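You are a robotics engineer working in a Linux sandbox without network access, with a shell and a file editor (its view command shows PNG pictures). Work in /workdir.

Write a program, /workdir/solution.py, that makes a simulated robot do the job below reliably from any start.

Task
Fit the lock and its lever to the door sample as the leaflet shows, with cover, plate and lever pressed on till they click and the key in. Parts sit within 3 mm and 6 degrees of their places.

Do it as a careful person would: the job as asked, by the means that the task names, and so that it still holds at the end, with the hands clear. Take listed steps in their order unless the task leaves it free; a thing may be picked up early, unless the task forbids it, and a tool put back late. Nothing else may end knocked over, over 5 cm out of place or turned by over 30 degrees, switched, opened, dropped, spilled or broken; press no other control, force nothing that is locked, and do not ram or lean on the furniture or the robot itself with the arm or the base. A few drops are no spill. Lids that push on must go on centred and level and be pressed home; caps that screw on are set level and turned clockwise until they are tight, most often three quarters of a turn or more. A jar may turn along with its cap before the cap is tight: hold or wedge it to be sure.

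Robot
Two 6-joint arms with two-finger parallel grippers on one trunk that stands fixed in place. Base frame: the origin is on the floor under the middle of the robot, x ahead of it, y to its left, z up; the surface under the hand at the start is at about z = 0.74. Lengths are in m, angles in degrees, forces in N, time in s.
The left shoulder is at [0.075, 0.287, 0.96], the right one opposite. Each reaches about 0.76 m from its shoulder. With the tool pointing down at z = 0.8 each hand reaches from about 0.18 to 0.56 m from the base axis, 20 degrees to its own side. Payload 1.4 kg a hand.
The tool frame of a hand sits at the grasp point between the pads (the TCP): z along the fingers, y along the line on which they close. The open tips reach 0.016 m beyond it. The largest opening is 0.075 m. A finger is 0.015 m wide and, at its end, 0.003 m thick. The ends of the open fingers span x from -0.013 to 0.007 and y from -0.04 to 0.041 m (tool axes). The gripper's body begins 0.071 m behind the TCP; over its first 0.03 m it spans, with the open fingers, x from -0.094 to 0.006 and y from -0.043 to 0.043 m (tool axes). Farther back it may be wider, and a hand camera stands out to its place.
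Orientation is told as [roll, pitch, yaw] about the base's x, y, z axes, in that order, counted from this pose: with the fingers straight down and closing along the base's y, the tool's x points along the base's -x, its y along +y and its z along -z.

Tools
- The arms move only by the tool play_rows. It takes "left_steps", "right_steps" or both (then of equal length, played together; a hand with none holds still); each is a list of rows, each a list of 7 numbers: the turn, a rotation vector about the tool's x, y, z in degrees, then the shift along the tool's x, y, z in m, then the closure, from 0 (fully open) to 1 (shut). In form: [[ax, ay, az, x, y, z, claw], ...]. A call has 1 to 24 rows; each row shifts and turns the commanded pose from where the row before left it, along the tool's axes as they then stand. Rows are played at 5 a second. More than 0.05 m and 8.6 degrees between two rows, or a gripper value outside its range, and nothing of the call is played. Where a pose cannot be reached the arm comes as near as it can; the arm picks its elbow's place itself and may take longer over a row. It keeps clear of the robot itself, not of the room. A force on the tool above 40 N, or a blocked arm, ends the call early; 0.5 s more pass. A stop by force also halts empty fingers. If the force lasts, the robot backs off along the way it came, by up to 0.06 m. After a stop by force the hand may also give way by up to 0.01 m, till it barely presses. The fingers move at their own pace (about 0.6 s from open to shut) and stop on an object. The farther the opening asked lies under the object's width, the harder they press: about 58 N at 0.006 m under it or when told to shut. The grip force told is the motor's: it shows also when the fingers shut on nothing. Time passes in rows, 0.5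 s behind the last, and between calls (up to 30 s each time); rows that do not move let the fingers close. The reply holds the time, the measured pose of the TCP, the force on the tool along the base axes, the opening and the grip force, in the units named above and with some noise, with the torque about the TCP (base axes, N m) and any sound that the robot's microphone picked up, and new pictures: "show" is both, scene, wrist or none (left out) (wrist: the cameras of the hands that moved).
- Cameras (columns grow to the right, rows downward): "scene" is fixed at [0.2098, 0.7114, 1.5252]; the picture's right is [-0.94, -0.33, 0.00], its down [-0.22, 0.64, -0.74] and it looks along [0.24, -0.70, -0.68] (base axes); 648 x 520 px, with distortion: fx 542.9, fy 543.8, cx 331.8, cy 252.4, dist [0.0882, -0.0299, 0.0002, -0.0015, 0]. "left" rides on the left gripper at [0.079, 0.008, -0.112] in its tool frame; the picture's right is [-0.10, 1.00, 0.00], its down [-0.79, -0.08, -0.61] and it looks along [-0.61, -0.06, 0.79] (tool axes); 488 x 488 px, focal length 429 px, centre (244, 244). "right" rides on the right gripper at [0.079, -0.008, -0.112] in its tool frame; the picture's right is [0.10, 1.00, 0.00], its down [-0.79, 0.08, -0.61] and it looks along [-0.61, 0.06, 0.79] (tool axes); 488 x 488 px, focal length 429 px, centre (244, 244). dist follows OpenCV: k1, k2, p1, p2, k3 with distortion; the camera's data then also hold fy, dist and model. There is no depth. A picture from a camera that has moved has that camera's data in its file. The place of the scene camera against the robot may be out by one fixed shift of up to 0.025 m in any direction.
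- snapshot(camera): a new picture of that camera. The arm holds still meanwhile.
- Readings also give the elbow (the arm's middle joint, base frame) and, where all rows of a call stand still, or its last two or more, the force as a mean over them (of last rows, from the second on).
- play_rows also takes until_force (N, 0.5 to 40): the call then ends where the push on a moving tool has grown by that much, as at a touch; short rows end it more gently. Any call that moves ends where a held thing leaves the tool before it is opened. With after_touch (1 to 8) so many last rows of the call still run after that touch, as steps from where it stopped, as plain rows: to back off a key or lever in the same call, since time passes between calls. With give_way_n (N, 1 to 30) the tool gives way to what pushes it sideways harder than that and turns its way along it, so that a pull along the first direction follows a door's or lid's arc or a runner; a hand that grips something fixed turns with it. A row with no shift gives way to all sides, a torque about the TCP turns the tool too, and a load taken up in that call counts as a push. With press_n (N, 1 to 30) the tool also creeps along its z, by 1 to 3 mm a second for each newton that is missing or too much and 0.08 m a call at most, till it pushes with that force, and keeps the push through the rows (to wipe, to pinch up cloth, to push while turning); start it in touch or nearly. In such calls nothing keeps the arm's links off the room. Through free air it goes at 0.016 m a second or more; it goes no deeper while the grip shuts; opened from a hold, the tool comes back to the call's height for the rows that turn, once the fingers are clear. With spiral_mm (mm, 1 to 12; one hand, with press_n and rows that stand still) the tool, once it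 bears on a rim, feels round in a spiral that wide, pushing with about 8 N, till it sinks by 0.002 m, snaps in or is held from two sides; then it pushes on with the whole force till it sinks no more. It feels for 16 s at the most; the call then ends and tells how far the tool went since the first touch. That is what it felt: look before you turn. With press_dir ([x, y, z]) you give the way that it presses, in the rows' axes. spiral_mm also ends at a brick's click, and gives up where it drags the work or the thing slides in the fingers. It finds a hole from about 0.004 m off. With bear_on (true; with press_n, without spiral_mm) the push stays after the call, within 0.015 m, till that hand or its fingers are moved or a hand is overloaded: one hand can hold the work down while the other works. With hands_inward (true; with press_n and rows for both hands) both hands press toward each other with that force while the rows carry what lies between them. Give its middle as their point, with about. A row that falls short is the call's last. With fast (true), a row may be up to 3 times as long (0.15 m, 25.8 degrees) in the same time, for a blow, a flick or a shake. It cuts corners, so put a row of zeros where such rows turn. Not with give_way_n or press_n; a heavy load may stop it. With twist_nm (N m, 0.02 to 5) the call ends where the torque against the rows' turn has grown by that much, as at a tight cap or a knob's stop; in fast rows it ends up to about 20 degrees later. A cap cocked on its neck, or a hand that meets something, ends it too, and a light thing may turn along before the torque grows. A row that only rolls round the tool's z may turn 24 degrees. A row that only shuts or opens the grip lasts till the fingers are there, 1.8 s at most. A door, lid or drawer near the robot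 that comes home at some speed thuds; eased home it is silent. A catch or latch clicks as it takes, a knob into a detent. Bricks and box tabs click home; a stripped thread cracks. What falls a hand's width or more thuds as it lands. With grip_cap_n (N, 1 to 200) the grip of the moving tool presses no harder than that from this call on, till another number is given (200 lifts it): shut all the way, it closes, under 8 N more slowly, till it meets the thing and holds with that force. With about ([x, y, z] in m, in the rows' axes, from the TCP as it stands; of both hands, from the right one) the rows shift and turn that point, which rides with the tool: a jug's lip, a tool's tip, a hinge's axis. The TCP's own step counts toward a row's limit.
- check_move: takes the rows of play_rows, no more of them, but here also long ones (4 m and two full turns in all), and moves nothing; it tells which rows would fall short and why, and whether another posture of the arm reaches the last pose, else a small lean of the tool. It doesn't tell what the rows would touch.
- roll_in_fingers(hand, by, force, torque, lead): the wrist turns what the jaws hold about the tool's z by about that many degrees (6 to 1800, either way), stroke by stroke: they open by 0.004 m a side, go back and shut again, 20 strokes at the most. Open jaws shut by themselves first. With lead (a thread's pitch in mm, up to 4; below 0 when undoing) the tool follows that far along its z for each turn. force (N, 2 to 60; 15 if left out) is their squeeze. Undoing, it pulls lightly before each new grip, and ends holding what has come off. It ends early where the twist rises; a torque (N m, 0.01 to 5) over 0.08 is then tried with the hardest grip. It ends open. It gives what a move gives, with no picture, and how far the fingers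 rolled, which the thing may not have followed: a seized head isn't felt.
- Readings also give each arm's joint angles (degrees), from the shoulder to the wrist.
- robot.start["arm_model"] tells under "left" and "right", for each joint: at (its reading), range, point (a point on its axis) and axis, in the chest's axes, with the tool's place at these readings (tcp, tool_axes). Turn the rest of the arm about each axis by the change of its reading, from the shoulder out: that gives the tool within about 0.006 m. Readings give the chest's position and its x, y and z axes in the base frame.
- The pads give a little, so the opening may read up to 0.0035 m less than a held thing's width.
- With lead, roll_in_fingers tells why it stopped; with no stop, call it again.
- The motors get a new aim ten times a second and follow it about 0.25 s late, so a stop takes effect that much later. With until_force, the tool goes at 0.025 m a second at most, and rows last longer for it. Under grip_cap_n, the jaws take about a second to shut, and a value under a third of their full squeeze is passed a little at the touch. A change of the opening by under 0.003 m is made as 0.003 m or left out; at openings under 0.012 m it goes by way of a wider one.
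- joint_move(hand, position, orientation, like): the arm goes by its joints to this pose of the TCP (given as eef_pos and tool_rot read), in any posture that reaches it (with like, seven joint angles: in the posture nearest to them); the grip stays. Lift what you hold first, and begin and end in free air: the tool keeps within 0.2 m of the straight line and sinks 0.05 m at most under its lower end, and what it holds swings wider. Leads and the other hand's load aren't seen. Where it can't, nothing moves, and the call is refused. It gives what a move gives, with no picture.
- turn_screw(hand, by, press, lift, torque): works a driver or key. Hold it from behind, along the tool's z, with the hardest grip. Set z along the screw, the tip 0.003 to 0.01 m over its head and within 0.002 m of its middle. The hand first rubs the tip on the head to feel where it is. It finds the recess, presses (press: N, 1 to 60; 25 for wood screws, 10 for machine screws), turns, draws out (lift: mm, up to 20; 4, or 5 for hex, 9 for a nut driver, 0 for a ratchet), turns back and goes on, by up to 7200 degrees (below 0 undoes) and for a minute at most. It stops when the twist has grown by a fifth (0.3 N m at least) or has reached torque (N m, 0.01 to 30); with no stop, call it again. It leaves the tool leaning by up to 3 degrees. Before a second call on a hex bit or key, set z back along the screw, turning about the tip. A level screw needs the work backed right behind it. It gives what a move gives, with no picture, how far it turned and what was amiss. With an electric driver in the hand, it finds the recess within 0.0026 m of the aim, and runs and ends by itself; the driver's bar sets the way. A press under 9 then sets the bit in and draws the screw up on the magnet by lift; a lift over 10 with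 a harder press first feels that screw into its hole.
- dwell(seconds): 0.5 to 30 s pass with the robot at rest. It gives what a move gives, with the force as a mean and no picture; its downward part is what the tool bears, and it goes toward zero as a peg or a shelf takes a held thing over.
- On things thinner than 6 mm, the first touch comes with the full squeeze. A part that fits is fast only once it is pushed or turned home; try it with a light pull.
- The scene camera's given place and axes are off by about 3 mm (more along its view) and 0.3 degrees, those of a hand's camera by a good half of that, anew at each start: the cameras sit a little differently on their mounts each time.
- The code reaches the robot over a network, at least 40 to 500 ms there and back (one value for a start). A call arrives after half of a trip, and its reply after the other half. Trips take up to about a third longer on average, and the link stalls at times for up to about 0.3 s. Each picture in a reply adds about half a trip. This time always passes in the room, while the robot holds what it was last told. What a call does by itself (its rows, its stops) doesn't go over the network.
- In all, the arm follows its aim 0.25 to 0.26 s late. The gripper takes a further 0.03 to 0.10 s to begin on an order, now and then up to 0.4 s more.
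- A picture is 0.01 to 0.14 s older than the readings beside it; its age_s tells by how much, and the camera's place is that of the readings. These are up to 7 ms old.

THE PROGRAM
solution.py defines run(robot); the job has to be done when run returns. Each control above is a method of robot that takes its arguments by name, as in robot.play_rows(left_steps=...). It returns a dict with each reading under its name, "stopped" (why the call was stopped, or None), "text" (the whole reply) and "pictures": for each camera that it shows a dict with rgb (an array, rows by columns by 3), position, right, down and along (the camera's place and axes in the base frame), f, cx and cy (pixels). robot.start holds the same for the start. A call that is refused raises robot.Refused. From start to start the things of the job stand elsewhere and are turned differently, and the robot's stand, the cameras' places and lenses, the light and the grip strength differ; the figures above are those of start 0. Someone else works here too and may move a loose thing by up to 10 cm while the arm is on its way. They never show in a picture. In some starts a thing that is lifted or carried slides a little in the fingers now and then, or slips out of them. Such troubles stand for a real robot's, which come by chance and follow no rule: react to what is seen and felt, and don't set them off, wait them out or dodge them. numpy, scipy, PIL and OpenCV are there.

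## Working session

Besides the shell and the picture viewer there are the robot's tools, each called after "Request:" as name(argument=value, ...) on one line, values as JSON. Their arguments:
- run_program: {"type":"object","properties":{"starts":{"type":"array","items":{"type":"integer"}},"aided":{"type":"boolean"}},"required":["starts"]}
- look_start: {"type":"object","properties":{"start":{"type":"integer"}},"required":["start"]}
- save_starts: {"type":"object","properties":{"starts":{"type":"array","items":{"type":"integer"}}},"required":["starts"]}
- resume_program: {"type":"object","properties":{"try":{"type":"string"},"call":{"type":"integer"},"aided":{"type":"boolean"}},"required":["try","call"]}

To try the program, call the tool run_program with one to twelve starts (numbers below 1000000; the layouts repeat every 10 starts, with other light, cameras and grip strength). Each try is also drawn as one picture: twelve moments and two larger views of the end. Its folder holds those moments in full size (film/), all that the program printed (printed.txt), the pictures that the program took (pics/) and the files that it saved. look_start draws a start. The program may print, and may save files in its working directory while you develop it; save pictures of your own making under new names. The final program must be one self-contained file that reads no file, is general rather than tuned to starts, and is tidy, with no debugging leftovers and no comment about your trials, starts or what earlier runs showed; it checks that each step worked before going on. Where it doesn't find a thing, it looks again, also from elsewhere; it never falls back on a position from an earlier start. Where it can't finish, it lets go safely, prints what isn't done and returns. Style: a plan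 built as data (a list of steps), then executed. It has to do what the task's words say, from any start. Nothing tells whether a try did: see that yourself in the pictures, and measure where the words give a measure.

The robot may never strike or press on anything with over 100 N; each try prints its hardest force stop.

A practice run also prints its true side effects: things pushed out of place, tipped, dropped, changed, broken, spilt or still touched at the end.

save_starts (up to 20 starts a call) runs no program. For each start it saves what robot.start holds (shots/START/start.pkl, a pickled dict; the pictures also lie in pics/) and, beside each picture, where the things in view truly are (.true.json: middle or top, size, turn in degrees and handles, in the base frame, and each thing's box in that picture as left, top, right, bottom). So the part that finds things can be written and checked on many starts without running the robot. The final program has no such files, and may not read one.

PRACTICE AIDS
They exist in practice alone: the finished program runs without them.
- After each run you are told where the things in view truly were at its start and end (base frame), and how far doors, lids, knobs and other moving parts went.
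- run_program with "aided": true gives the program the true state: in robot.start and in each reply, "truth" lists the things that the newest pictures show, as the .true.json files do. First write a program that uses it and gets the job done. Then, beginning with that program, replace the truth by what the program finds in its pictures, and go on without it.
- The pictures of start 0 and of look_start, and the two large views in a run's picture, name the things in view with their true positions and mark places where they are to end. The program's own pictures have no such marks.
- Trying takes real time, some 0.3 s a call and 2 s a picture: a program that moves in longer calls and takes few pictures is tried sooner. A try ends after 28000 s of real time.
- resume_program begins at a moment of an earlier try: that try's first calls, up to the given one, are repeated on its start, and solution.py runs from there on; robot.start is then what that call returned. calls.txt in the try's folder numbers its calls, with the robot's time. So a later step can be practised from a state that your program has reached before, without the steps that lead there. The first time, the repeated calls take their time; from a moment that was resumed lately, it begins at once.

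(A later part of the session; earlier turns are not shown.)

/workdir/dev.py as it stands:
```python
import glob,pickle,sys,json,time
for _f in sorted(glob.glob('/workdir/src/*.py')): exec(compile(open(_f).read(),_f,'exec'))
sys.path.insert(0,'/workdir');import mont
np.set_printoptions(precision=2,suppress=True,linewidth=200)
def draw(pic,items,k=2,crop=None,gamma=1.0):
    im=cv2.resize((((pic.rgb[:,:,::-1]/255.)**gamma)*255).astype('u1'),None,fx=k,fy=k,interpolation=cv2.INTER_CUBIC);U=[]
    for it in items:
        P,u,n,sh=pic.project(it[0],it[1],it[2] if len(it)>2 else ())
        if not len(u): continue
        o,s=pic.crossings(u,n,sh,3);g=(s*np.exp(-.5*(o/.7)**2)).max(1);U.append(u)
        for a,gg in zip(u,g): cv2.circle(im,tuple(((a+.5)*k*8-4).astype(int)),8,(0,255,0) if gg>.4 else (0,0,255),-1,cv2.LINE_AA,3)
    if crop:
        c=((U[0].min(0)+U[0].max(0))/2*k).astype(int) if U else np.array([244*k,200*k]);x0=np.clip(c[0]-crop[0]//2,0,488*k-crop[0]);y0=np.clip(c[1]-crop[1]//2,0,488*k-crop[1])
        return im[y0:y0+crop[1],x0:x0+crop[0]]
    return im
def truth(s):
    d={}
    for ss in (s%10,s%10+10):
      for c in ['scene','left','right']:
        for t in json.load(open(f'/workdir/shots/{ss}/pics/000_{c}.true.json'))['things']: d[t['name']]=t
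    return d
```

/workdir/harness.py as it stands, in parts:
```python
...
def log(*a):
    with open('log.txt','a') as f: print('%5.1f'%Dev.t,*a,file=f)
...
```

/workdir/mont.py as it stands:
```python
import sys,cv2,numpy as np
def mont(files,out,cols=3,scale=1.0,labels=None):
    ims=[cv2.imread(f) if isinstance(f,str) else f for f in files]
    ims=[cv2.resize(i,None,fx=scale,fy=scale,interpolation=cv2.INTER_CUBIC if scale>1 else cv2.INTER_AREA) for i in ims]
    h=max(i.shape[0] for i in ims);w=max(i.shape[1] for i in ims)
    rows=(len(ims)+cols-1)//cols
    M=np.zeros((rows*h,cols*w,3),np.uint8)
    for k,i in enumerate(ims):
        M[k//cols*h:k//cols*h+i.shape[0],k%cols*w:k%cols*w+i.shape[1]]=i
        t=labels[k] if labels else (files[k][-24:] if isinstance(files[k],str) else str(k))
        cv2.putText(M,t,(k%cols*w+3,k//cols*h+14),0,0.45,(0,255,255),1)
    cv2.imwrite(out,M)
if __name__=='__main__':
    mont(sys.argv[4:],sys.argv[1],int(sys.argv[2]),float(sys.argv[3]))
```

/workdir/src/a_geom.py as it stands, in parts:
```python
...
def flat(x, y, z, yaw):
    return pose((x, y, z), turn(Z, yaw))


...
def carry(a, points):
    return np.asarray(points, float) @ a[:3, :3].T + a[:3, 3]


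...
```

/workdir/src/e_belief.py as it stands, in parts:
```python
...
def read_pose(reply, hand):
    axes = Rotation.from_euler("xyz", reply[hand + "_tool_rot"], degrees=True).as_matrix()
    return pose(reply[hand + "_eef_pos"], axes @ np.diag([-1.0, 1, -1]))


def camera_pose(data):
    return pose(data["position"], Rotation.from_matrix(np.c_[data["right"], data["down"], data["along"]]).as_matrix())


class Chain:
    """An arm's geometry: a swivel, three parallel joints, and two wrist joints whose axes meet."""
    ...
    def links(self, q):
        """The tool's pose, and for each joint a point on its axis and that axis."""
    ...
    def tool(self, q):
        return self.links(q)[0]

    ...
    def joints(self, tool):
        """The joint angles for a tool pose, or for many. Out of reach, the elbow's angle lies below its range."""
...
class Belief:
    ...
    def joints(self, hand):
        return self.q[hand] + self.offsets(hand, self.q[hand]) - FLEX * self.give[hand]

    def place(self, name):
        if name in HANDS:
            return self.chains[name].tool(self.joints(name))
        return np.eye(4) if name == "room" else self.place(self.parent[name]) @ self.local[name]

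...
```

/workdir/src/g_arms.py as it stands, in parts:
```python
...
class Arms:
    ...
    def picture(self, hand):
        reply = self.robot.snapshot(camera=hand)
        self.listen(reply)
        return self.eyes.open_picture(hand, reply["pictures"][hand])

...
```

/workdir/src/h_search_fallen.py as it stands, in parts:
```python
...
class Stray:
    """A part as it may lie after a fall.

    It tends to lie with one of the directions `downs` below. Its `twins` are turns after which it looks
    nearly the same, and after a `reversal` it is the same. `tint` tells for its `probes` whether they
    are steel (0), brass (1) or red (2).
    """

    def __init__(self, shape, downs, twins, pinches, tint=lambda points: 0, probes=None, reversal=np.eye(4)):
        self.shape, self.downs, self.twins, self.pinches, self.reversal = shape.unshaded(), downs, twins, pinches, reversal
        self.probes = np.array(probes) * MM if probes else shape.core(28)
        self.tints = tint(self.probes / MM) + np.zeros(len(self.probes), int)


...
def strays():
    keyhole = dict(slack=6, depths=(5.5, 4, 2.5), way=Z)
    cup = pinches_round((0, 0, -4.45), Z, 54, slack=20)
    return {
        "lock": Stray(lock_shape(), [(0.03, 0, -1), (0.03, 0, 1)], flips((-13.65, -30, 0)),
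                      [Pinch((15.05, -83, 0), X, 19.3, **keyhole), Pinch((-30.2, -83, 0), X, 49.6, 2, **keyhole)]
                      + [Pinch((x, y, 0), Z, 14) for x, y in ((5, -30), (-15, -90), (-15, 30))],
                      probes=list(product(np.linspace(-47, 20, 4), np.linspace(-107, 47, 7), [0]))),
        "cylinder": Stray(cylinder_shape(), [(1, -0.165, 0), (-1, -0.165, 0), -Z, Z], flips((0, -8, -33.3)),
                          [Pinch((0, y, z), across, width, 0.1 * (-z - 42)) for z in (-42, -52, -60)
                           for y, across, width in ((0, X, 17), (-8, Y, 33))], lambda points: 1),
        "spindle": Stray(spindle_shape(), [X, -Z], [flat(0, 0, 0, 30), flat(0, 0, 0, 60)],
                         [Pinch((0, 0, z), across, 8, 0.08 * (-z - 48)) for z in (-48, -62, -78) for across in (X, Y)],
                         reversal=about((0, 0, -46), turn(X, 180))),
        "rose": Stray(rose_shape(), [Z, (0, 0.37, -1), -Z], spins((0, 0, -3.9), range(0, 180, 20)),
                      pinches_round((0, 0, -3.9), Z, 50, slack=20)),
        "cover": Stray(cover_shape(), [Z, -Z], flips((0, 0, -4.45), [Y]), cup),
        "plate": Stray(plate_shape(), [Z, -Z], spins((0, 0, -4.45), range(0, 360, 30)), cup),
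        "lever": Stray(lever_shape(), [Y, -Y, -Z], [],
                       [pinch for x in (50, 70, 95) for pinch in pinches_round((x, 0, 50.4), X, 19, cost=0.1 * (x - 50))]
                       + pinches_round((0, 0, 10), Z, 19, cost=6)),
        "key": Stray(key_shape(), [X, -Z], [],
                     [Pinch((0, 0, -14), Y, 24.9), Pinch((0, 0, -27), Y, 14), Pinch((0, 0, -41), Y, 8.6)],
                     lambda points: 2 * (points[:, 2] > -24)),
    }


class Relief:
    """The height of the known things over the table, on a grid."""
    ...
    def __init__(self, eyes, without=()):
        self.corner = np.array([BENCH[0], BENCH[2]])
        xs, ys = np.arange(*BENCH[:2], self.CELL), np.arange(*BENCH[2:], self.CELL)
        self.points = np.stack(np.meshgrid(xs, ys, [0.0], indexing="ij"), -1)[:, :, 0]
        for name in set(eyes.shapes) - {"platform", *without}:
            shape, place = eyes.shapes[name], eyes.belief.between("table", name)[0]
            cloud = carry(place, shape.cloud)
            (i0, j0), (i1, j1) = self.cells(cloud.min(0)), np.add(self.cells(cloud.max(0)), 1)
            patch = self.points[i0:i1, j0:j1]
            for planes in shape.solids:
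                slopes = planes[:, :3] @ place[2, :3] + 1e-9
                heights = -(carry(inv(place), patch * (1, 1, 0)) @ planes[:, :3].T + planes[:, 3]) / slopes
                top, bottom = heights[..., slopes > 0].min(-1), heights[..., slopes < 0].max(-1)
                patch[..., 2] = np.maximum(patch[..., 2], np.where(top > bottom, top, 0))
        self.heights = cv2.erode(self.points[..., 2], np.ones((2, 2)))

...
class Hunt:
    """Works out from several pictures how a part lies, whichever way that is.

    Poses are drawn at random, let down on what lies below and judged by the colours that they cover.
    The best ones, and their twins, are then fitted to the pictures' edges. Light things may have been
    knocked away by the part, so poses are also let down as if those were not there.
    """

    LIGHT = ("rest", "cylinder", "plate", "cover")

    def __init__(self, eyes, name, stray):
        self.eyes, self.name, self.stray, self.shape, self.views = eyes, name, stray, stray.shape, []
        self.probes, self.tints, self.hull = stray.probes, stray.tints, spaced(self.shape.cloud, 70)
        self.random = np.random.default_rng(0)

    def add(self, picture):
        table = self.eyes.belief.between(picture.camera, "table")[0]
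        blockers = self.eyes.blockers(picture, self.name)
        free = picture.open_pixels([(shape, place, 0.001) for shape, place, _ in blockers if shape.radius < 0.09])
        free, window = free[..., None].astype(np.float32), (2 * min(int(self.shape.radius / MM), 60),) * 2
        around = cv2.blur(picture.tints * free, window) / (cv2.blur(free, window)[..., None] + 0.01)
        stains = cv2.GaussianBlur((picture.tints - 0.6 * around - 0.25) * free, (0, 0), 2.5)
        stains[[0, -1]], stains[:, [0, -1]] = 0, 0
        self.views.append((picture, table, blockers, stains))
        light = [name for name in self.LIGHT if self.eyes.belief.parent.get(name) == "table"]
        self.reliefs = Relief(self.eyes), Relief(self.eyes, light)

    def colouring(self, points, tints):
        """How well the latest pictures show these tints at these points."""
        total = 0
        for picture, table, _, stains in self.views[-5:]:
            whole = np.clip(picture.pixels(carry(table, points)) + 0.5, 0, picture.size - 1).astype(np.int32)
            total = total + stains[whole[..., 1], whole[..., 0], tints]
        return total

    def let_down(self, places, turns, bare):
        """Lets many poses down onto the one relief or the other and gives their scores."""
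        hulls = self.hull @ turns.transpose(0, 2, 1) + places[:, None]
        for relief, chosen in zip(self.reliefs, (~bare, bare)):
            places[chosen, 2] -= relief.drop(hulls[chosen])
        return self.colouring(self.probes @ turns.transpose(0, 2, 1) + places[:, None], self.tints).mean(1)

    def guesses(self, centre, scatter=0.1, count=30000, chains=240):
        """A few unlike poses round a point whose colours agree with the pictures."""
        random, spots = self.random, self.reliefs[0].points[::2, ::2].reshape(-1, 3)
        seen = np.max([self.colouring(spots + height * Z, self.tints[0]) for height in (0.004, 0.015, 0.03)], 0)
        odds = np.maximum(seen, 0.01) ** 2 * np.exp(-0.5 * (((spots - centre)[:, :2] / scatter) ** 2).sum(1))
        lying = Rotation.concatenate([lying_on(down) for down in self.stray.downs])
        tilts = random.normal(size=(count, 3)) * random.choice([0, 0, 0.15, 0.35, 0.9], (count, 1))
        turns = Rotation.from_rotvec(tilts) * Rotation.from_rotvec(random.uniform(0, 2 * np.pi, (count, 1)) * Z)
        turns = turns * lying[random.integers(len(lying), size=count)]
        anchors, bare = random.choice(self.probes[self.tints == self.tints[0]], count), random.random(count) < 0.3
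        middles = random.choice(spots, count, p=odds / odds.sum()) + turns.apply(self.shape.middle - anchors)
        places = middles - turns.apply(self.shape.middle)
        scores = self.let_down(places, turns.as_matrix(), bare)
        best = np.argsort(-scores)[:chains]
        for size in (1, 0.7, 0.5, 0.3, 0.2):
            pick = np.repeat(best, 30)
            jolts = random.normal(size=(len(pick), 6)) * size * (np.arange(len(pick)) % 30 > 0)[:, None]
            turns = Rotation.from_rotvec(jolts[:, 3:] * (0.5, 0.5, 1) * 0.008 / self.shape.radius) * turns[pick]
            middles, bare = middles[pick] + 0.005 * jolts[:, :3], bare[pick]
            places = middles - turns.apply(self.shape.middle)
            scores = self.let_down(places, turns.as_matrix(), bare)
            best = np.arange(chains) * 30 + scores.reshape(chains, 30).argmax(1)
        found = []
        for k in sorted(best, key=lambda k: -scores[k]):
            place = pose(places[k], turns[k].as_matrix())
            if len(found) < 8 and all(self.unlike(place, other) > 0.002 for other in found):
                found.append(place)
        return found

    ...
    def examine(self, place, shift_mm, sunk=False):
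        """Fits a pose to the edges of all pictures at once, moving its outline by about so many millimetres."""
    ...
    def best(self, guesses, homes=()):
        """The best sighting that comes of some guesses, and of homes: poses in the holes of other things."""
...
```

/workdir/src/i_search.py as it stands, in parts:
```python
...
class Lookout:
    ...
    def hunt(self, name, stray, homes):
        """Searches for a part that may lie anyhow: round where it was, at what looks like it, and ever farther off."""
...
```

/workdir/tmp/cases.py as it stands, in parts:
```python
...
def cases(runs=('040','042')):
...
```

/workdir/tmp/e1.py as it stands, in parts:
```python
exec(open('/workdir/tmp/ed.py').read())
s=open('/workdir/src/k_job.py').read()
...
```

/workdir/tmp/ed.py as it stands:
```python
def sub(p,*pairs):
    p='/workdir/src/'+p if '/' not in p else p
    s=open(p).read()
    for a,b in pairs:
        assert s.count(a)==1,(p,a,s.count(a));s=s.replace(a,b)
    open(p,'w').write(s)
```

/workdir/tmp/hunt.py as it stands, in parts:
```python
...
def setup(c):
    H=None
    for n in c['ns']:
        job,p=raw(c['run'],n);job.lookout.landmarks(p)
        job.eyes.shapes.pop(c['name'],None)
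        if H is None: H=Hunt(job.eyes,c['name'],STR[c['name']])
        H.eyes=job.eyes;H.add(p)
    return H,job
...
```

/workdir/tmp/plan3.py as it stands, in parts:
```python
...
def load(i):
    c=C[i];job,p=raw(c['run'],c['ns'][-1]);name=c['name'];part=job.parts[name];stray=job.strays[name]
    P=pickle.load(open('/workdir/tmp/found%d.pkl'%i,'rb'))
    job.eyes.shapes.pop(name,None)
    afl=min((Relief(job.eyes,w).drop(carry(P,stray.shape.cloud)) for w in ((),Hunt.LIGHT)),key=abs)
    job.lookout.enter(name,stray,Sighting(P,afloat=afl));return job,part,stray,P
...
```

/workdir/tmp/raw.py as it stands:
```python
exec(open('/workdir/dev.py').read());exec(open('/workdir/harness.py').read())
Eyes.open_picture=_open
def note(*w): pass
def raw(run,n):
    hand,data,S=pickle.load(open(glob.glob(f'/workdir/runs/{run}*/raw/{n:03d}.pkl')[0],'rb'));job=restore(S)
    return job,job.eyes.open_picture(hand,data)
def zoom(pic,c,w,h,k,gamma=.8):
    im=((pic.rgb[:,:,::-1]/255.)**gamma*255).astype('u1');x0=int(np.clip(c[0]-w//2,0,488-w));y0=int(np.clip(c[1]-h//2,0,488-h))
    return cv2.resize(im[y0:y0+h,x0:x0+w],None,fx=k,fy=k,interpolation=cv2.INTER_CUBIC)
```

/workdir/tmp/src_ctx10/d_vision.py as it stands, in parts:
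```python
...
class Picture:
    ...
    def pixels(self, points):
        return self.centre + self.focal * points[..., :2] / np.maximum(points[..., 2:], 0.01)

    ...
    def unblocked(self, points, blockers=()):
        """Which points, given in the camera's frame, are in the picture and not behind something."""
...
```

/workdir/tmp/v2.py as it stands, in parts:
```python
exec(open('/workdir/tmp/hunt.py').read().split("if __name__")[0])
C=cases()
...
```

View /workdir/tmp/m.png

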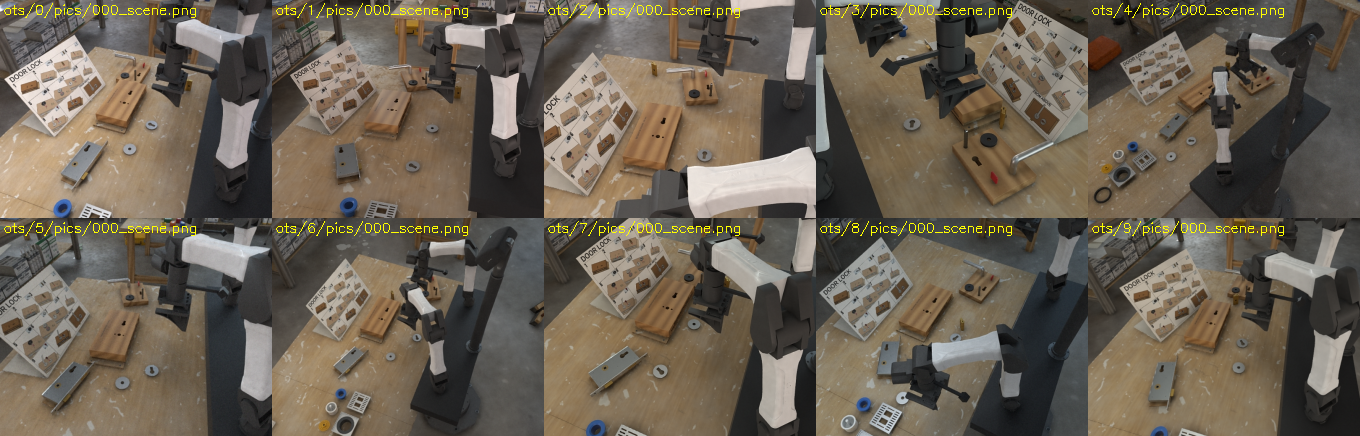

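```bash
cd /workdir && python - <<'E'
import json
job=('mortise lock','lock cylinder','square spindle','handle rose','door key','rose cover','keyhole plate','door lever','lock rest','fittings holder')
for s in range(10):
    d={}
    for ss in (s,s+10):
      for c in ['scene','left','right']:
        for t in json.load(open(f'shots/{ss}/pics/000_{c}.true.json'))['things']: d[t['name']]=t
    if s==0: print(d['door lock leaflet'],d['drain grate'])
    f=lambda v:' '.join(str(round(100*x)) for x in v or [])
    print(s,'; '.join('%s %s'%(k.split()[-1],f(t.get('middle') or t.get('top'))) for k,t in d.items() if k not in job)[:300], d.get('door lock leaflet',{}).get('turned'))
E
python mont.py tmp/m.png 3 0.7 runs/044_start46/film/0[789]*.png
```

```text
Traceback (most recent call last):
  File "<stdin>", line 8, in <module>
KeyError: 'door lock leaflet'
```

View /workdir/tmp/m.png

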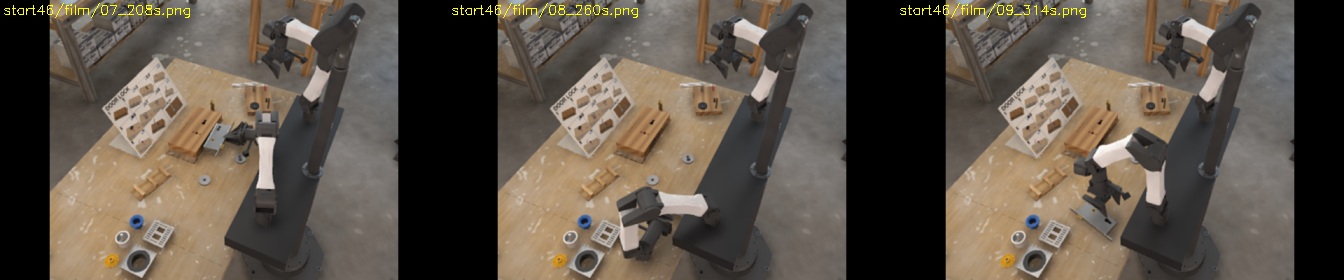

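```bash
cd /workdir && cat > tmp/t.py <<'E'
exec(open('/workdir/dev.py').read())
ims=[]
for s in (0,8,13,9):
    st=pickle.load(open(f'shots/{s}/start.pkl','rb'));c=st['pictures']['scene'];im=c['rgb'][:,:,::-1].copy();T=inv(camera_pose(c))
    px=lambda P:(lambda v:np.array([c['cx'],c['cy']])+c['f']*v[:,:2]/v[:,2:]*(1+c.get('dist',[0])[0]*((v[:,:2]/v[:,2:])**2).sum(1,keepdims=True)))(carry(T,P))
    k=3;best=None
    big=cv2.resize(im,None,fx=k,fy=k,interpolation=cv2.INTER_CUBIC);big=((big/255.)**.6*255).astype('u1')
    for h in HANDS:
        ch=Chain(st,h);q=ch.joints(read_pose(st,h));tool,pts,lines=ch.links(q)
        for t in np.arange(-.08,.101,.02):
            u=px(np.array([pts[4]+t*lines[4]]))[0]*k;cv2.circle(big,tuple(u.astype(int)),3,(0,0,255) if t>1e-6 else (0,255,0),-1)
        for p in pts[2:5]: cv2.circle(big,tuple((px(p[None])[0]*k).astype(int)),5,(255,0,0),-1)
        d=np.linalg.norm(pts[4]-c['position']);u=px(pts[4][None])[0]*k
        if (best is None or d<best[0]) and 100<u[1]<1460 and 100<u[0]<1844: best=d,u,lines[4]
    if best is None: continue
    x,y=np.clip(best[1].astype(int)-(230,200),0,(1944-460,1560-460));ims.append(big[y:y+460,x:x+460]);print(best[2])
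cv2.imwrite('tmp/m.png',np.hstack(ims));print(ch.tip,ch.lengths*1000)
E
python tmp/t.py; python - <<'E'
import json,glob
job=('mortise lock','lock cylinder','square spindle','handle rose','door key','rose cover','keyhole plate','door lever','lock rest','fittings holder')
for s in range(10):
    d={}
    for ss in (s,s+10):
      for c in ['scene','left','right']:
        for t in json.load(open(f'/workdir/shots/{ss}/pics/000_{c}.true.json'))['things']: d[t['name']]=t
    if s==4: print([t for k,t in d.items() if k not in job][:2])
    f=lambda v:' '.join(str(round(100*x)) for x in v or [])
    print(s,'; '.join('%s %s'%(k.split()[-1],f(t.get('middle') or t.get('top'))) for k,t in d.items() if k not in job)[:200])
E
```

```text
[ 0.75 -0.67  0.01]
[0.87 0.49 0.  ]
[0.99 0.11 0.  ]
[ 0.73 -0.69  0.01]
[ 0.04 -0.    0.17] [264.04 252.18  74.07]
0 grate ; rest ; frame ; tube ; cup ; seal 
1 
2 grate ; rest ; frame ; tube ; sieve 
3 
[]
4 
5 
6 
7 
8 grate ; rest ; frame ; tube ; cup 
9 
```

View /workdir/tmp/m.png

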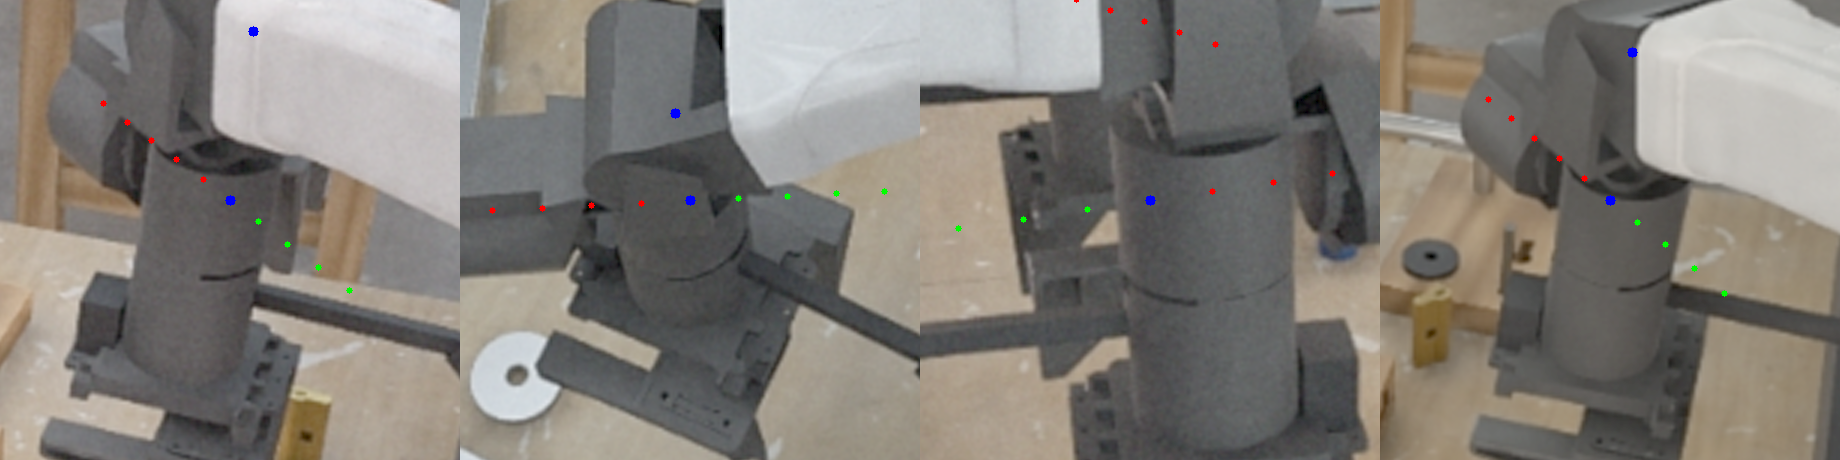

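```bash
cd /workdir && grep -v "  settle" runs/044_start46/log.txt | awk '/6.679/{f=1} f' | grep -v "pic.*\(door\|holder\|rest\)" | sed 's/hardest press of base, trunk or arm so far: 47 N//; s/  */ /g' | grep -v "\] *$" | cut -c1-230 | head -20; tail -22 runs/044_start46/printed.txt | cut -c1-160 | grep -v '\^' | tail -16; grep -E "DROP|HUNT|TROUBLE|SETB" runs/044_start60/log.txt | cut -c1-150;  grep -h -m2 leant runs/039_start5[06]/log.txt | cut -c1-200; grep -c leant runs/039_start5[06]/log.txt; ls runs/044_start60/dbg | tail -4
```

```text
336.1 in hand [ 0.8 -0.1 0.4 0.3 -0.5 0. ] 6.679143372643312
348.1 CALL 215 play_rows {} F [-1.7, 0.0, 1.5] | stopped in row 14 (left hand): the held thing left the tool; the commanded pose is now the measured one
348.1 TROUBLE the lock slipped out of the fingers
349.0 CALL 216 play_rows {} F [0.3, -2.9, -0.5] left hand out of reach, approached as far as the arm can: row 1 (row 1: the arm would meet the robot's body; short by 0.004 m and 1.0 degrees) | 
350.3 CALL 217 play_rows {} F [0.4, 0.2, -1.1] left hand out of reach, approached as far as the arm can: row 3 (row 3: the arm would meet the robot's body; short by 0.005 m and 0.0 degrees) | 
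351.2 CALL 218 play_rows {} F [0.8, 1.1, -1.2] left hand out of reach, approached as far as the arm can: row 1 (row 1: the arm would meet the robot's body; short by 0.005 m and 1.0 degrees) | 
352.1 CALL 219 play_rows {} F [1.3, 1.2, -1.3] left hand out of reach, approached as far as the arm can: row 1 (row 1: the arm would meet the robot's body; short by 0.006 m and 1.0 degrees) | 
352.9 CALL 220 play_rows {} F [1.1, -0.3, -2.0] left hand out of reach, approached as far as the arm can: row 1 (row 1: the arm would meet the robot's body; short by 0.004 m and 0.0 degrees) | 
353.9 CALL 221 play_rows {} F [0.8, -0.1, -0.9] left hand out of reach, approached as far as the arm can: row 1 (row 1: the arm would meet the robot's body; short by 0.004 m and 0.0 degrees) | 
354.8 CALL 222 play_rows {} F [0.0, 0.9, -1.4] left hand out of reach, approached as far as the arm can: row 1 (row 1: the arm would meet the robot's body; short by 0.003 m and 0.0 degrees) | 
355.7 CALL 223 play_rows {} F [1.7, 0.4, -2.3] left hand out of reach, approached as far as the arm can: row 1 (row 1: the arm would meet the robot's body; short by 0.004 m and 0.0 degrees) | 
389.3 CALL 233 play_rows {} F [0.3, -1.0, 0.4] left hand out of reach, approached as far as the arm can: row 21 (row 21: joint 4 at its end (1 is at the shoulder); short by 0.011 m and 1.0 degrees) | 
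391.6 CALL 234 play_rows {} F [-5.1, 5.4, -1.9] left hand out of reach, approached as far as the arm can: row 7 (row 7: joint 4 at its end (1 is at the shoulder); short by 0.01 m and 1.0 degrees) | 
404.2 HUNT lock [ 214.3 -299.7 77.6] [-1.3 6.1 -7.8] merit 17 q 0.62 clear 1 afloat 2.1 proof 1.0 None
411.9 CALL 243 play_rows {} F [0.3, -0.8, 0.8] left hand out of reach, approached as far as the arm can: row 22 (row 22: joint 4 at its end (1 is at the shoulder); short by 0.016 m and 4.0 degrees) | 
413.8 CALL 244 play_rows {} F [-1.3, 0.8, -1.4] left hand out of reach, approached as far as the arm can: row 6 (row 6: joint 4 at its end (1 is at the shoulder); short by 0.005 m and 2.0 degrees) | 
415.7 CALL 245 play_rows {} F [2.3, 0.0, 1.8] left hand out of reach, approached as far as the arm can: row 6 (row 6: joint 4 at its end (1 is at the shoulder); short by 0.005 m and 2.0 degrees) | 
429.6 CALL 251 play_rows {} F [-3.6, 2.2, 0.0] left hand out of reach, approached as far as the arm can: row 24 (row 24: the arm can't take that pose from this posture; short by 0.01 m and 1.0 degrees) | 
432.1 CALL 252 play_rows {} F [0.1, -0.7, -0.6] left hand out of reach, approached as far as the arm can: row 9 (row 9: the arm can't take that pose from this posture; short by 0.012 m and 1.0 degrees) | 
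434.4 CALL 253 play_rows {} F [0.1, 0.5, 0.1] left hand out of reach, approached as far as the arm can: row 8 (row 8: the arm can't take that pose from this posture; short by 0.012 m and 1.0 degrees) | 
    self.travel(hand, self.polar(hand, *self.HOME))
  File "/workdir/src/g_arms.py", line 281, in travel
    stopped = self.follow(hand, path + path[-1:])["stopped"]
  File "<string>", line 17, in follow
  File "/workdir/src/g_arms.py", line 167, in follow
    return self.play(hand, aims, free and not force.any())
  File "/workdir/src/g_arms.py", line 150, in play
    reply = self.send(hand, rows[first:first + 24])
  File "/workdir/src/g_arms.py", line 73, in send
    reply = self.absorb(self.robot.play_rows(**{hand + "_steps": rows}, **options))
  File "<string>", line 23, in call
Refused: row 1 steps farther than a row can; nothing moved
323.0 DROP spindle 5
323.0 TROUBLE the spindle slipped out of the fingers
341.7 HUNT spindle [ 726.7 -134.5    5.5] [-6.8  7.2 -1.6] merit 36 q 0.62 clear 3 afloat -7.2 proof 1.0 None
352.2 HUNT spindle [ 722.5 -141.5    8.5] [-7.1 -7.  -0.9] merit 126 q 0.68 clear 5 afloat -1.1 proof 1.0 None
357.6 SETBACK no hand can bring the spindle to its place
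100.5 CALL 35 play_rows {} F [-0.4, 1.3, -3.6] left hand out of reach, approached as far as the arm can: row 4 (row 4: the arm would meet the robot's body; short by 0.004 m and 0.0 degrees) | the left
135.0 CALL 69 play_rows {} F [2.0, -1.8, -7.2] the left forearm leant on something, up to 5 N
 96.9 CALL 31 play_rows {} F [-0.2, -0.6, -2.7] left hand out of reach, approached as far as the arm can: row 6 (row 6: the arm would meet the robot's body; short by 0.011 m and 0.0 degrees) | the lef
runs/039_start50/log.txt:4
runs/039_start56/log.txt:1
041.jpg
042.jpg
043.jpg
044.jpg
```

```bash
cd /workdir && cat > tmp/t.py <<'E'
exec(open('/workdir/tmp/raw.py').read())
import re
L=open('runs/044_start46/log.txt').read()
for n in range(33,46):
  try: job,p=raw('044_start46',n)
  except Exception as e: continue
  A=job.arms;B=job.belief;h=p.hand
  q=B.joints(h);tool,pts,lines=A.chains[h].links(q)
  print(n,h,q.round(0),'aim',A.aim[h].round(0),'bias',A.bias[h].round(0),'tcp',tool[:3,3].round(2),'lock',B.place('lock')[:3,3].round(2),B.parent['lock'])
E
python tmp/t.py; python mont.py tmp/m.png 3 0.45 runs/044_start60/dbg/03[9].jpg runs/044_start60/dbg/04[0-4].jpg; grep "  pic" runs/044_start60/log.txt | tail -14 | cut -c1-60
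```

```text
33 left [ -1.  23. 130.  37.  95. -15.] aim [ 12.  36. 138.  23.  84.  -2.] bias [ 14.  17.   7. -17. -12.  10.] tcp [0.26 0.33 0.79] lock [0.35 0.32 0.77] left
34 right [-35.  26.  85.  69.  90.  32.] aim [-35.  26.  85.  70.  89.  32.] bias [ 0.  0.  0. -0.  0.  0.] tcp [ 0.36 -0.12  0.92] lock [ 0.36 -0.07  0.75] table
35 left [48. 44. 56. 80. 89. -1.] aim [ 47.  72.  68.  57.  90. -12.] bias [ -1.  28.  14. -24.   1. -15.] tcp [ 0.34 -0.01  0.93] lock [ 0.36 -0.07  0.75] table
36 left [ 36.  39.  69.  68.  75. -72.] aim [ 35.  76.  64.  56.  79. -84.] bias [ -1.  38.  -4. -12.   4. -16.] tcp [0.42 0.04 0.9 ] lock [ 0.36 -0.07  0.75] table
37 right [  1.   0. 122.  73.  90.   1.] aim [  1.   0. 122.  75.  89.   0.] bias [-0.  0. -0.  0.  0. -0.] tcp [ 0.22 -0.3   0.92] lock [ 0.36 -0.07  0.75] table
38 left [ 46.  71.  22.  72.  93. -34.] aim [ 46. 140. -49.  91.  96. -46.] bias [ -1.  38.  -4. -15.   3. -16.] tcp [ 0.46 -0.07  0.86] lock [ 0.36 -0.07  0.75] table
310.9   pic 38 r spindle 0.75/79 s0 [-0.2 -0.  -0.  -0.  -0.
319.1   pic 39 r door 0.70/43 s2 [-0.8  0.8 -0.   0.1  0.1  
319.1   pic 39 r holder 0.58/54 s2 [-0.3  0.9 -0.4  0.   0.1
319.1   pic 39 r spindle 0.81/70 s1 [-1.2 -0.2  0.8  0.2 -0.
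331.1   pic 40 r door 0.67/262/0.85 s1 [ 1.2 -0.   0.3 -0.1 
331.1   pic 40 r holder 0.75/137/0.91 s1 [ 1.2  0.1 -0.4 -0.
335.6   pic 41 r door 0.71/181/0.88 s2 [ 0.2  0.4  0.9  0.1 
335.6   pic 41 r holder 0.79/171/0.88 s2 [ 0.7 -0.2 -0.5 -0.
341.7   pic 42 r door 0.66/224/0.78 s1 [ 0.2 -0.9 -0.8 -0.1 
341.7   pic 42 r holder 0.70/72 s2 [-0.1  0.2 -0.6  0.  -0.1
347.6   pic 43 r door 0.48/97 s1 [-0.7  0.4 -0.3 -0.1  0.1  
347.6   pic 43 r holder 0.72/42 s1 [-0.8  0.4 -0.4  0.   0.2
352.2   pic 44 r door 0.73/125/0.81 s2 [-0.3  0.3  0.1 -0.1 
352.2   pic 44 r holder 0.77/56 s3 [-0.3  0.1 -0.4 -0.1 -0. 
```

View /workdir/tmp/m.png

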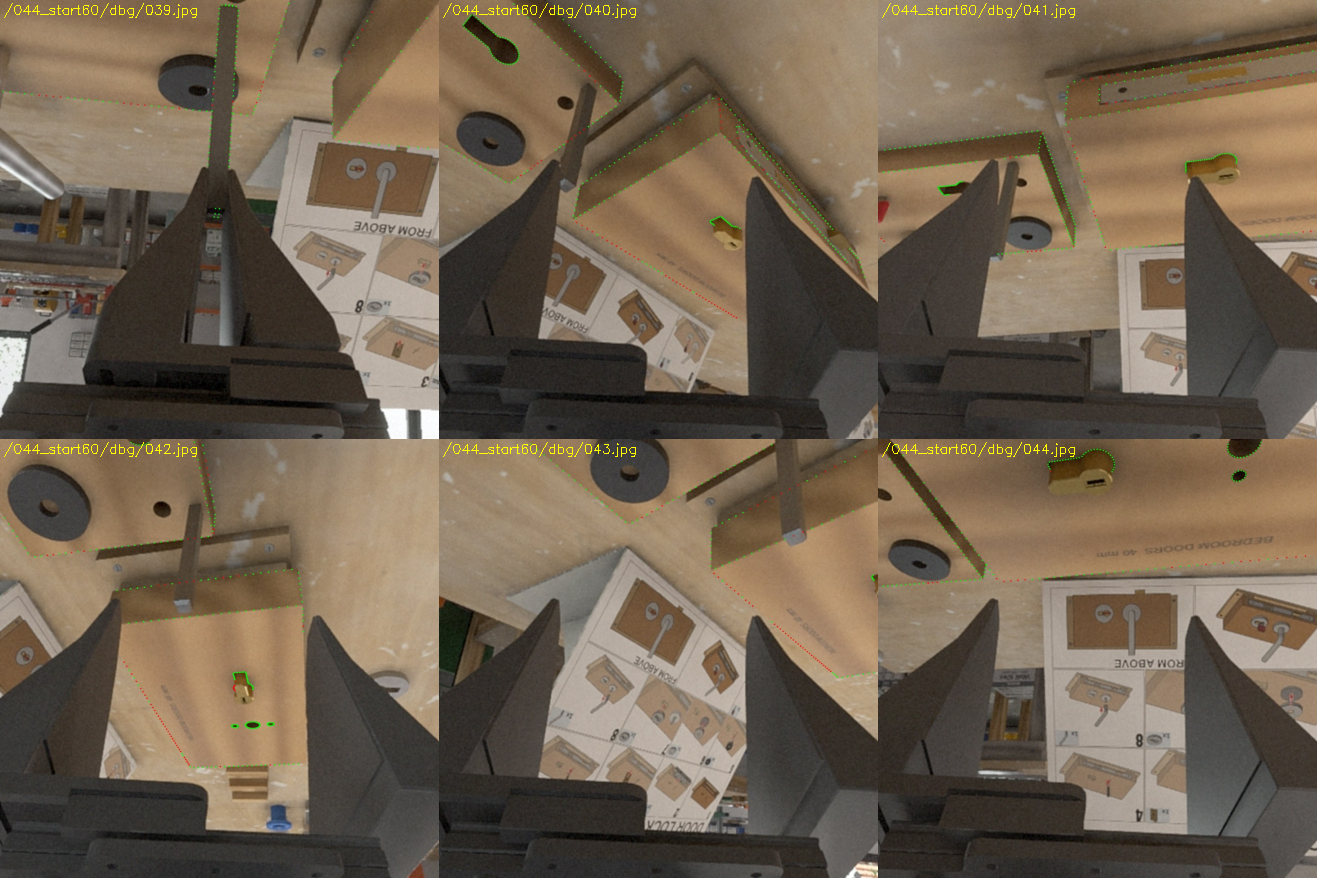

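```bash
cd /workdir && cp -r src tmp/src_ctx11
cat tmp/cases.py tmp/hunt.py | cut -c1-260; cat tmp/par.py tmp/ed.py tmp/plan2.py | cut -c1-220
```

```text
exec(open('/workdir/tmp/raw.py').read())
import re
def cases(runs=('040','042')):
    out=[]
    for r in runs:
        for d in sorted(glob.glob(f'/workdir/runs/{r}_start*')):
            cur=None
            for l in open(d+'/log.txt'):
                m=re.search(r'SLIP (\w+) \[(.*?)\]',l)
                if m: cur=dict(run=d.split('/')[-1],name=m[1],last=np.array(m[2].split(),float)*MM,ns=[]);out.append(cur)
                m=re.search(r'(?:view \w+|at once) (\d+)',l)
                if m and cur: cur['ns'].append(int(m[1]))
    return [c for c in out if c['ns']]
exec(open('/workdir/tmp/cases.py').read())
STR=strays()
def setup(c):
    H=None
    for n in c['ns']:
        job,p=raw(c['run'],n);job.lookout.landmarks(p)
        job.eyes.shapes.pop(c['name'],None)
        if H is None: H=Hunt(job.eyes,c['name'],STR[c['name']])
        H.eyes=job.eyes;H.add(p)
    return H,job
if __name__=='__main__':
  C=cases();ims=[]
  for i in map(int,sys.argv[1:]):
    c=C[i];H,job=setup(c);t=time.time();G=H.guesses(c['last'],.1);t1=time.time();S=H.best(G)
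    pickle.dump(S.place,open('/workdir/tmp/found%d.pkl'%i,'wb'))
    print(i,c['name'],'%.0f+%.0fs'%(t1-t,time.time()-t1),(carry(S.place,H.shape.middle)*1000).round(),'up',S.place[2,:3].round(2),'afl %.1f'%(S.afloat*1e3),'m %.0f q %.2f clear %d/%d proof %.1f'%(S.merit,S.quality,S.clear,len(H.views),S.proof),S.convincing(),f
    V=sorted(H.views,key=lambda v:-len(v[0].project(H.shape,v[1]@S.place,v[2])[0]))[:1]
    k=1 if c['name']=='lock' else 2
    for v in V:
        im=draw(v[0],[(H.shape,v[1]@S.place,v[2])],k,(320,320),.7).copy();cv2.putText(im,str(i),(280,20),0,.7,(0,255,255),2);ims.append(im)
  mont.mont(ims,'tmp/m%s.png'%sys.argv[1],5,1)
exec(open('/workdir/tmp/raw.py').read())
def get_views(run,ns,name,doubt=spread(1.5,2)):
    V=[]
    for n in ns:
        job,p=raw(run,n);job.lookout.landmarks(p);ex,cov=job.belief.expect(p.camera,name)
        V.append([p,ex,cov+doubt,job.eyes.blockers(p,name),ex])
    return V
def score(shape,V,update=False):
    tot=0;n=0
    for v in V:
        f=refine(v[0],shape,v[4],v[1],np.linalg.inv(v[2]),v[3],3.)
        if update:
            g=fit_near(v[0],shape,v[1],v[2],v[3],6)
            if g.quality>f.quality: f=g
            v[4]=f.place
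        tot+=f.quality;n+=1
    return tot/n
def tune(build,P,V,steps=(1,.5,.25,.12),keys=None):
    for st in steps:
        best=score(build(**P),V,True);best=score(build(**P),V)
        for k in keys or P:
            for sg in (1,-1):
                while True:
                    Q=dict(P);Q[k]=round(Q[k]+sg*st,2);s=score(build(**Q),V)
                    if s>best+1e-4: best,P=s,Q
                    else: break
        print(st,'%.3f'%best,P,flush=True)
    return P
def show(shape,V,w=600,k=2,cols=4,scale=.8):
    mont.mont([draw(v[0],[(shape,v[4],v[3])],k,(w,w),.8) for v in V],'tmp/m.png',cols,scale)
def sub(p,*pairs):
    p='/workdir/src/'+p if '/' not in p else p
    s=open(p).read()
    for a,b in pairs:
        assert s.count(a)==1,(p,a,s.count(a));s=s.replace(a,b)
    open(p,'w').write(s)
exec(open('/workdir/tmp/cases.py').read())
C=cases()
def lean(T): return np.degrees(np.arccos(-T[2,2]))
for i in map(int,sys.argv[1:]):
    c=C[i];job,p=raw(c['run'],c['ns'][-1]);name=c['name'];part=job.parts[name];stray=job.strays[name]
    P=pickle.load(open('/workdir/tmp/%s%d.pkl'%('true' if i==15 else 'found',i),'rb'))
    job.eyes.shapes.pop(name,None)
    afl=min((Relief(job.eyes,w).drop(carry(P,stray.shape.cloud)) for w in ((),Hunt.LIGHT)),key=abs)
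    job.lookout.enter(name,stray,Sighting(P,afloat=afl));pl=job.planner;place=job.belief.place(name);t=time.time()
    ch=pl.choose(part,place);head='%d %s %s up%s '%(i,name,(carry(P,stray.shape.middle)*1000).round(),P[2,:3].round(1))
    if ch: print(head,'DIRECT',ch.hand,'%.1f'%ch.cost,'%.0fs'%(time.time()-t));continue
    d=name in pl.loose() and pl.detour(part)
    if d: print(head,'DETOUR',d.hand,'%.1f'%d.cost,'%.0fs'%(time.time()-t));continue
    F=pl.spare_pickings(part,stray);t1=time.time();R=pl.relay(part,F)
    if not R: print(head,'NONE',len(F),'%.0f+%.0fs'%(t1-t,time.time()-t1));continue
    a,b=R;print(head,len(F),'RELAY',a.hand[0],'%.1f'%a.cost,'w%.0f'%(a.grip.width*1e3),'lean %.0f'%lean(place@a.grip.tool),'touch'*a.grip.touch,'meet',(carry(a.goal,stray.shape.middle)*1000).round(),'z',(a.goal@a.grip.to
```

```bash
cd /workdir && cat > tmp/e.py <<'E'
exec(open('/workdir/tmp/ed.py').read())
sub('h_search_fallen.py',
("are steel (0), brass (1) or red (2).","are steel (0), brass (1), red (2) or dull steel (3)."),
("""for across in (X, Y)],
                         reversal=""","""for across in (X, Y)],
                         lambda points: 3, reversal="""),
("""        around = cv2.blur(picture.tints * free, window) / (cv2.blur(free, window)[..., None] + 0.01)
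        stains = cv2.GaussianBlur((picture.tints - 0.6 * around - 0.25) * free, (0, 0), 2.5)
""","""        light = picture.smooth.mean(2)
        dark = np.clip(np.log((cv2.medianBlur(light.astype(np.uint8), 51) + 8.0) / (light + 8)) / 0.45, 0, 1)
        tints = np.dstack([picture.tints, np.maximum(picture.tints[..., 0], dark)]).astype(np.float32)
        around = cv2.blur(tints * free, window) / (cv2.blur(free, window)[..., None] + 0.01)
        stains = cv2.GaussianBlur((tints - 0.6 * around - 0.25) * free, (0, 0), 2.5)
"""),
("""        light = [name for name in self.LIGHT if self.eyes.belief.parent.get(name) == "table"]
        self.reliefs = Relief(self.eyes), Relief(self.eyes, light)
""","""        loose = [name for name in self.LIGHT if self.eyes.belief.parent.get(name) == "table"]
        self.reliefs = Relief(self.eyes), Relief(self.eyes, loose)
"""),
("""        return self.colouring(self.probes @ turns.transpose(0, 2, 1) + places[:, None], self.tints).mean(1)
""","""        probes = self.probes @ turns.transpose(0, 2, 1) + places[:, None]
        return self.colouring(probes, self.tints).mean(1) - (probes[..., 0].mean(1) > self.FARTHEST)
"""),
("""    LIGHT = ("rest", "cylinder", "plate", "cover")
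""","""    LIGHT = ("rest", "cylinder", "plate", "cover")
    FARTHEST = 0.68
"""),
("""        odds = np.maximum(seen, 0.01) ** 2 * np""","""        odds = np.maximum(seen * (spots[:, 0] < self.FARTHEST), 0.01) ** 2 * np"""),
("""        for name in set(eyes.shapes) - {"platform", *without}:""","""        for name in [name for name in eyes.shapes if name not in without and eyes.belief.parent[name] != "room"]:"""),
)
sub('/workdir/tmp/cases.py',("    return [c for c in out if c['ns']]","    return [c for c in out if c['ns']]+[dict(run='044_start60',name='spindle',last=np.array([.54,-.24,.02]),ns=[40,41,42]),dict(run='044_start46',name='lock',last=np.array([.36,-.07,.02]),ns=[34,35,36])]"))
E
python tmp/e.py; python - <<'E'
exec(open('/workdir/tmp/cases.py').read())
print([(i,c['name'],len(c['ns'])) for i,c in enumerate(cases())])
E
python tmp/hunt.py 27 28
```

```text
[(0, 'cover', 4), (1, 'key', 4), (2, 'cylinder', 4), (3, 'lever', 4), (4, 'cylinder', 4), (5, 'rose', 4), (6, 'cylinder', 4), (7, 'lock', 4), (8, 'spindle', 4), (9, 'cover', 4), (10, 'lock', 4), (11, 'plate', 4), (12, 'lock', 4), (13, 'key', 4), (14, 'cylinder', 4), (15, 'lock', 4), (16, 'spindle', 4), (17, 'cylinder', 4), (18, 'plate', 4), (19, 'rose', 4), (20, 'cover', 4), (21, 'lock', 4), (22, 'lock', 5), (23, 'cylinder', 5), (24, 'lever', 5), (25, 'plate', 5), (26, 'lock', 5), (27, 'spindle', 3), (28, 'lock', 3)]
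27 spindle 1+2s [ 572. -228.   31.] up [-0.39  0.92  0.03] afl 0.3 m 45 q 0.53 clear 1/3 proof 1.0 False
28 lock 1+1s [ 189. -307.   61.] up [ 0.46 -0.31  0.83] afl 0.5 m 7 q 0.47 clear 0/3 proof 1.0 False
```

```bash
cd /workdir && cat > tmp/t.py <<'E'
exec(open('/workdir/tmp/hunt.py').read().split("if __name__")[0])
c=cases()[27];H,job=setup(c)
best=None
for yaw in (0,30,60):
  for dx in(-3,0,3):
    for dy in (-3,0,3):
      S=H.examine(flat(.538+dx*MM,-.257+dy*MM,.122,yaw),4)
      if not best or S.merit>best.merit: best=S
print(best.place[:3,3]*1e3,best.merit,best.quality,best.clear,best.afloat,H.colouring(carry(best.place,H.probes),H.tints).mean())
for g in H.guesses(c['last']): print((carry(g,H.shape.middle)*1e3).round(),g[2,:3].round(1),H.colouring(carry(g,H.probes),H.tints).mean().round(2))
ims=[]
for p,t,b,s in H.views: ims.append(np.repeat(np.clip(s[...,3:]*200+90,0,255).astype('u1'),3,2))
mont.mont(ims,'tmp/m.png',3,.8)
E
python tmp/t.py
```

```text
[ 537.18 -254.83  121.46] 115.48882746222706 0.7199136494798533 3 0.0014104048393332493 0.34313902
[ 573. -228.   28.] [-1.   0.2 -0. ] 0.89
[ 553. -228.   29.] [-0.9  0.5 -0. ] 0.88
[ 577. -228.   30.] [0.8 0.6 0. ] 0.87
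[ 563. -228.   30.] [-0.7  0.7 -0. ] 0.86
[ 556. -228.   29.] [ 0.8  0.6 -0. ] 0.85
[ 567. -228.   29.] [-1.  -0.3  0.1] 0.85
[ 581. -227.   29.] [-0.9  0.4 -0. ] 0.84
[ 589. -228.   28.] [-0.5  0.9 -0. ] 0.82
```

View /workdir/tmp/m.png

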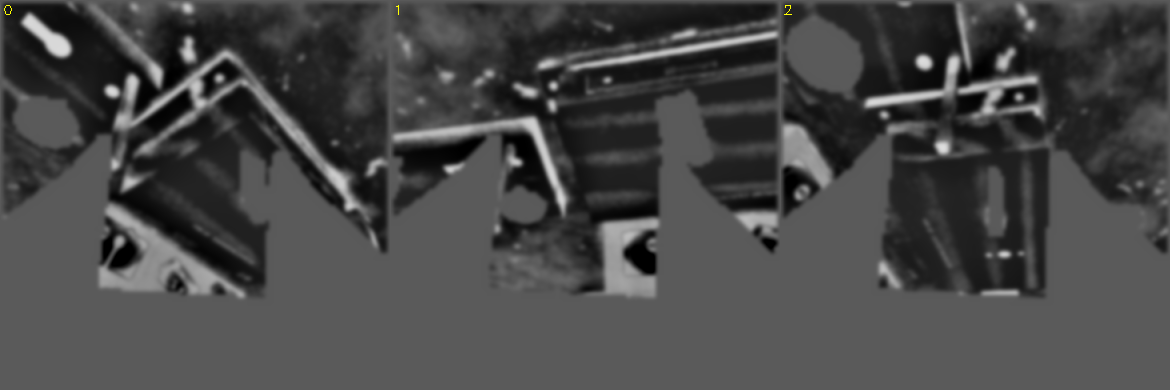

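```bash
cd /workdir && cat > tmp/t.py <<'E'
exec(open('/workdir/tmp/hunt.py').read().split("if __name__")[0])
ims=[]
for i in (27,16):
  c=cases()[i];H,job=setup(c)
  T=flat(.5372,-.2548,.1215,0) if i==27 else pickle.load(open('tmp/found16.pkl','rb'))
  for lab,P in (('true',T),('false',H.guesses(c['last'])[0])):
    for p,t,b,s in H.views:
        u=p.pixels(carry(t@P,[(0,0,-z*MM) for z in range(8,90,12)])).astype(int);u=u[p.unblocked(carry(t@P,[(0,0,-z*MM) for z in range(8,90,12)]),b)]
        L=np.log(p.smooth+8);w=L[...,0]-L[...,2]
        print(i,lab,'med',np.median(w[:170]).round(2),p.smooth[:170].mean().round(),w[u[:,1],u[:,0]].round(2),p.smooth.mean(2)[u[:,1],u[:,0]].round())
  for p,t,b,s in H.views[:3]:
    L=np.log(cv2.GaussianBlur(p.smooth,(0,0),1)+8);w=L[...,0]-L[...,2]
    ims.append(np.repeat(np.clip(255-w*280,0,255).astype('u1')[:330,:,None],3,2))
mont.mont(ims,'tmp/m.png',3,.7)
E
python tmp/t.py
```

```text
27 true med 0.5 75.0 [0.36 0.46 0.41 0.42 0.45 0.44 0.4 ] [34. 34. 36. 33. 31. 31. 33.]
27 true med 0.5 83.0 [0.34 0.34 0.33 0.31 0.36 0.36] [46. 47. 45. 45. 44. 42.]
27 true med 0.47 91.0 [0.48 0.46 0.48 0.48 0.43 0.47 0.47] [42. 45. 43. 41. 41. 40. 38.]
27 false med 0.5 75.0 [0.45 0.45 0.43 0.41 0.45 0.49] [64. 37. 32. 51. 45. 46.]
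27 false med 0.5 83.0 [0.72 0.74 0.85 0.84 0.78 0.82 0.83] [61. 46. 37. 40. 42. 36. 32.]
27 false med 0.47 91.0 [0.69 0.75 0.75 0.77 0.87 0.46 0.82] [30. 28. 28. 28. 26. 43. 27.]
16 true med 0.31 89.0 [ 0.    0.    0.   -0.   -0.02 -0.03 -0.04] [72. 58. 42. 38. 29. 43. 69.]
16 true med 0.37 89.0 [-0.05 -0.02 -0.02 -0.04  0.01 -0.03  0.  ] [76. 75. 69. 63. 52. 56. 53.]
16 true med 0.36 96.0 [0.09 0.09 0.07 0.08 0.06 0.08] [64. 69. 74. 79. 81. 86.]
16 true med 0.33 89.0 [0.11 0.09 0.06 0.14 0.09 0.07 0.06] [42. 46. 48. 42. 44. 44. 46.]
16 false med 0.31 89.0 [ 0.    0.01  0.01 -0.   -0.02 -0.04 -0.04] [72. 57. 42. 38. 29. 43. 68.]
16 false med 0.37 89.0 [-0.04 -0.02 -0.02 -0.05 -0.   -0.03  0.  ] [74. 74. 68. 62. 52. 56. 53.]
16 false med 0.36 96.0 [0.09 0.09 0.07 0.09 0.06 0.07] [64. 69. 74. 83. 81. 91.]
16 false med 0.33 89.0 [-0.   -0.01 -0.02  0.04 -0.01 -0.04 -0.04] [55. 57. 60. 51. 56. 59. 60.]
```

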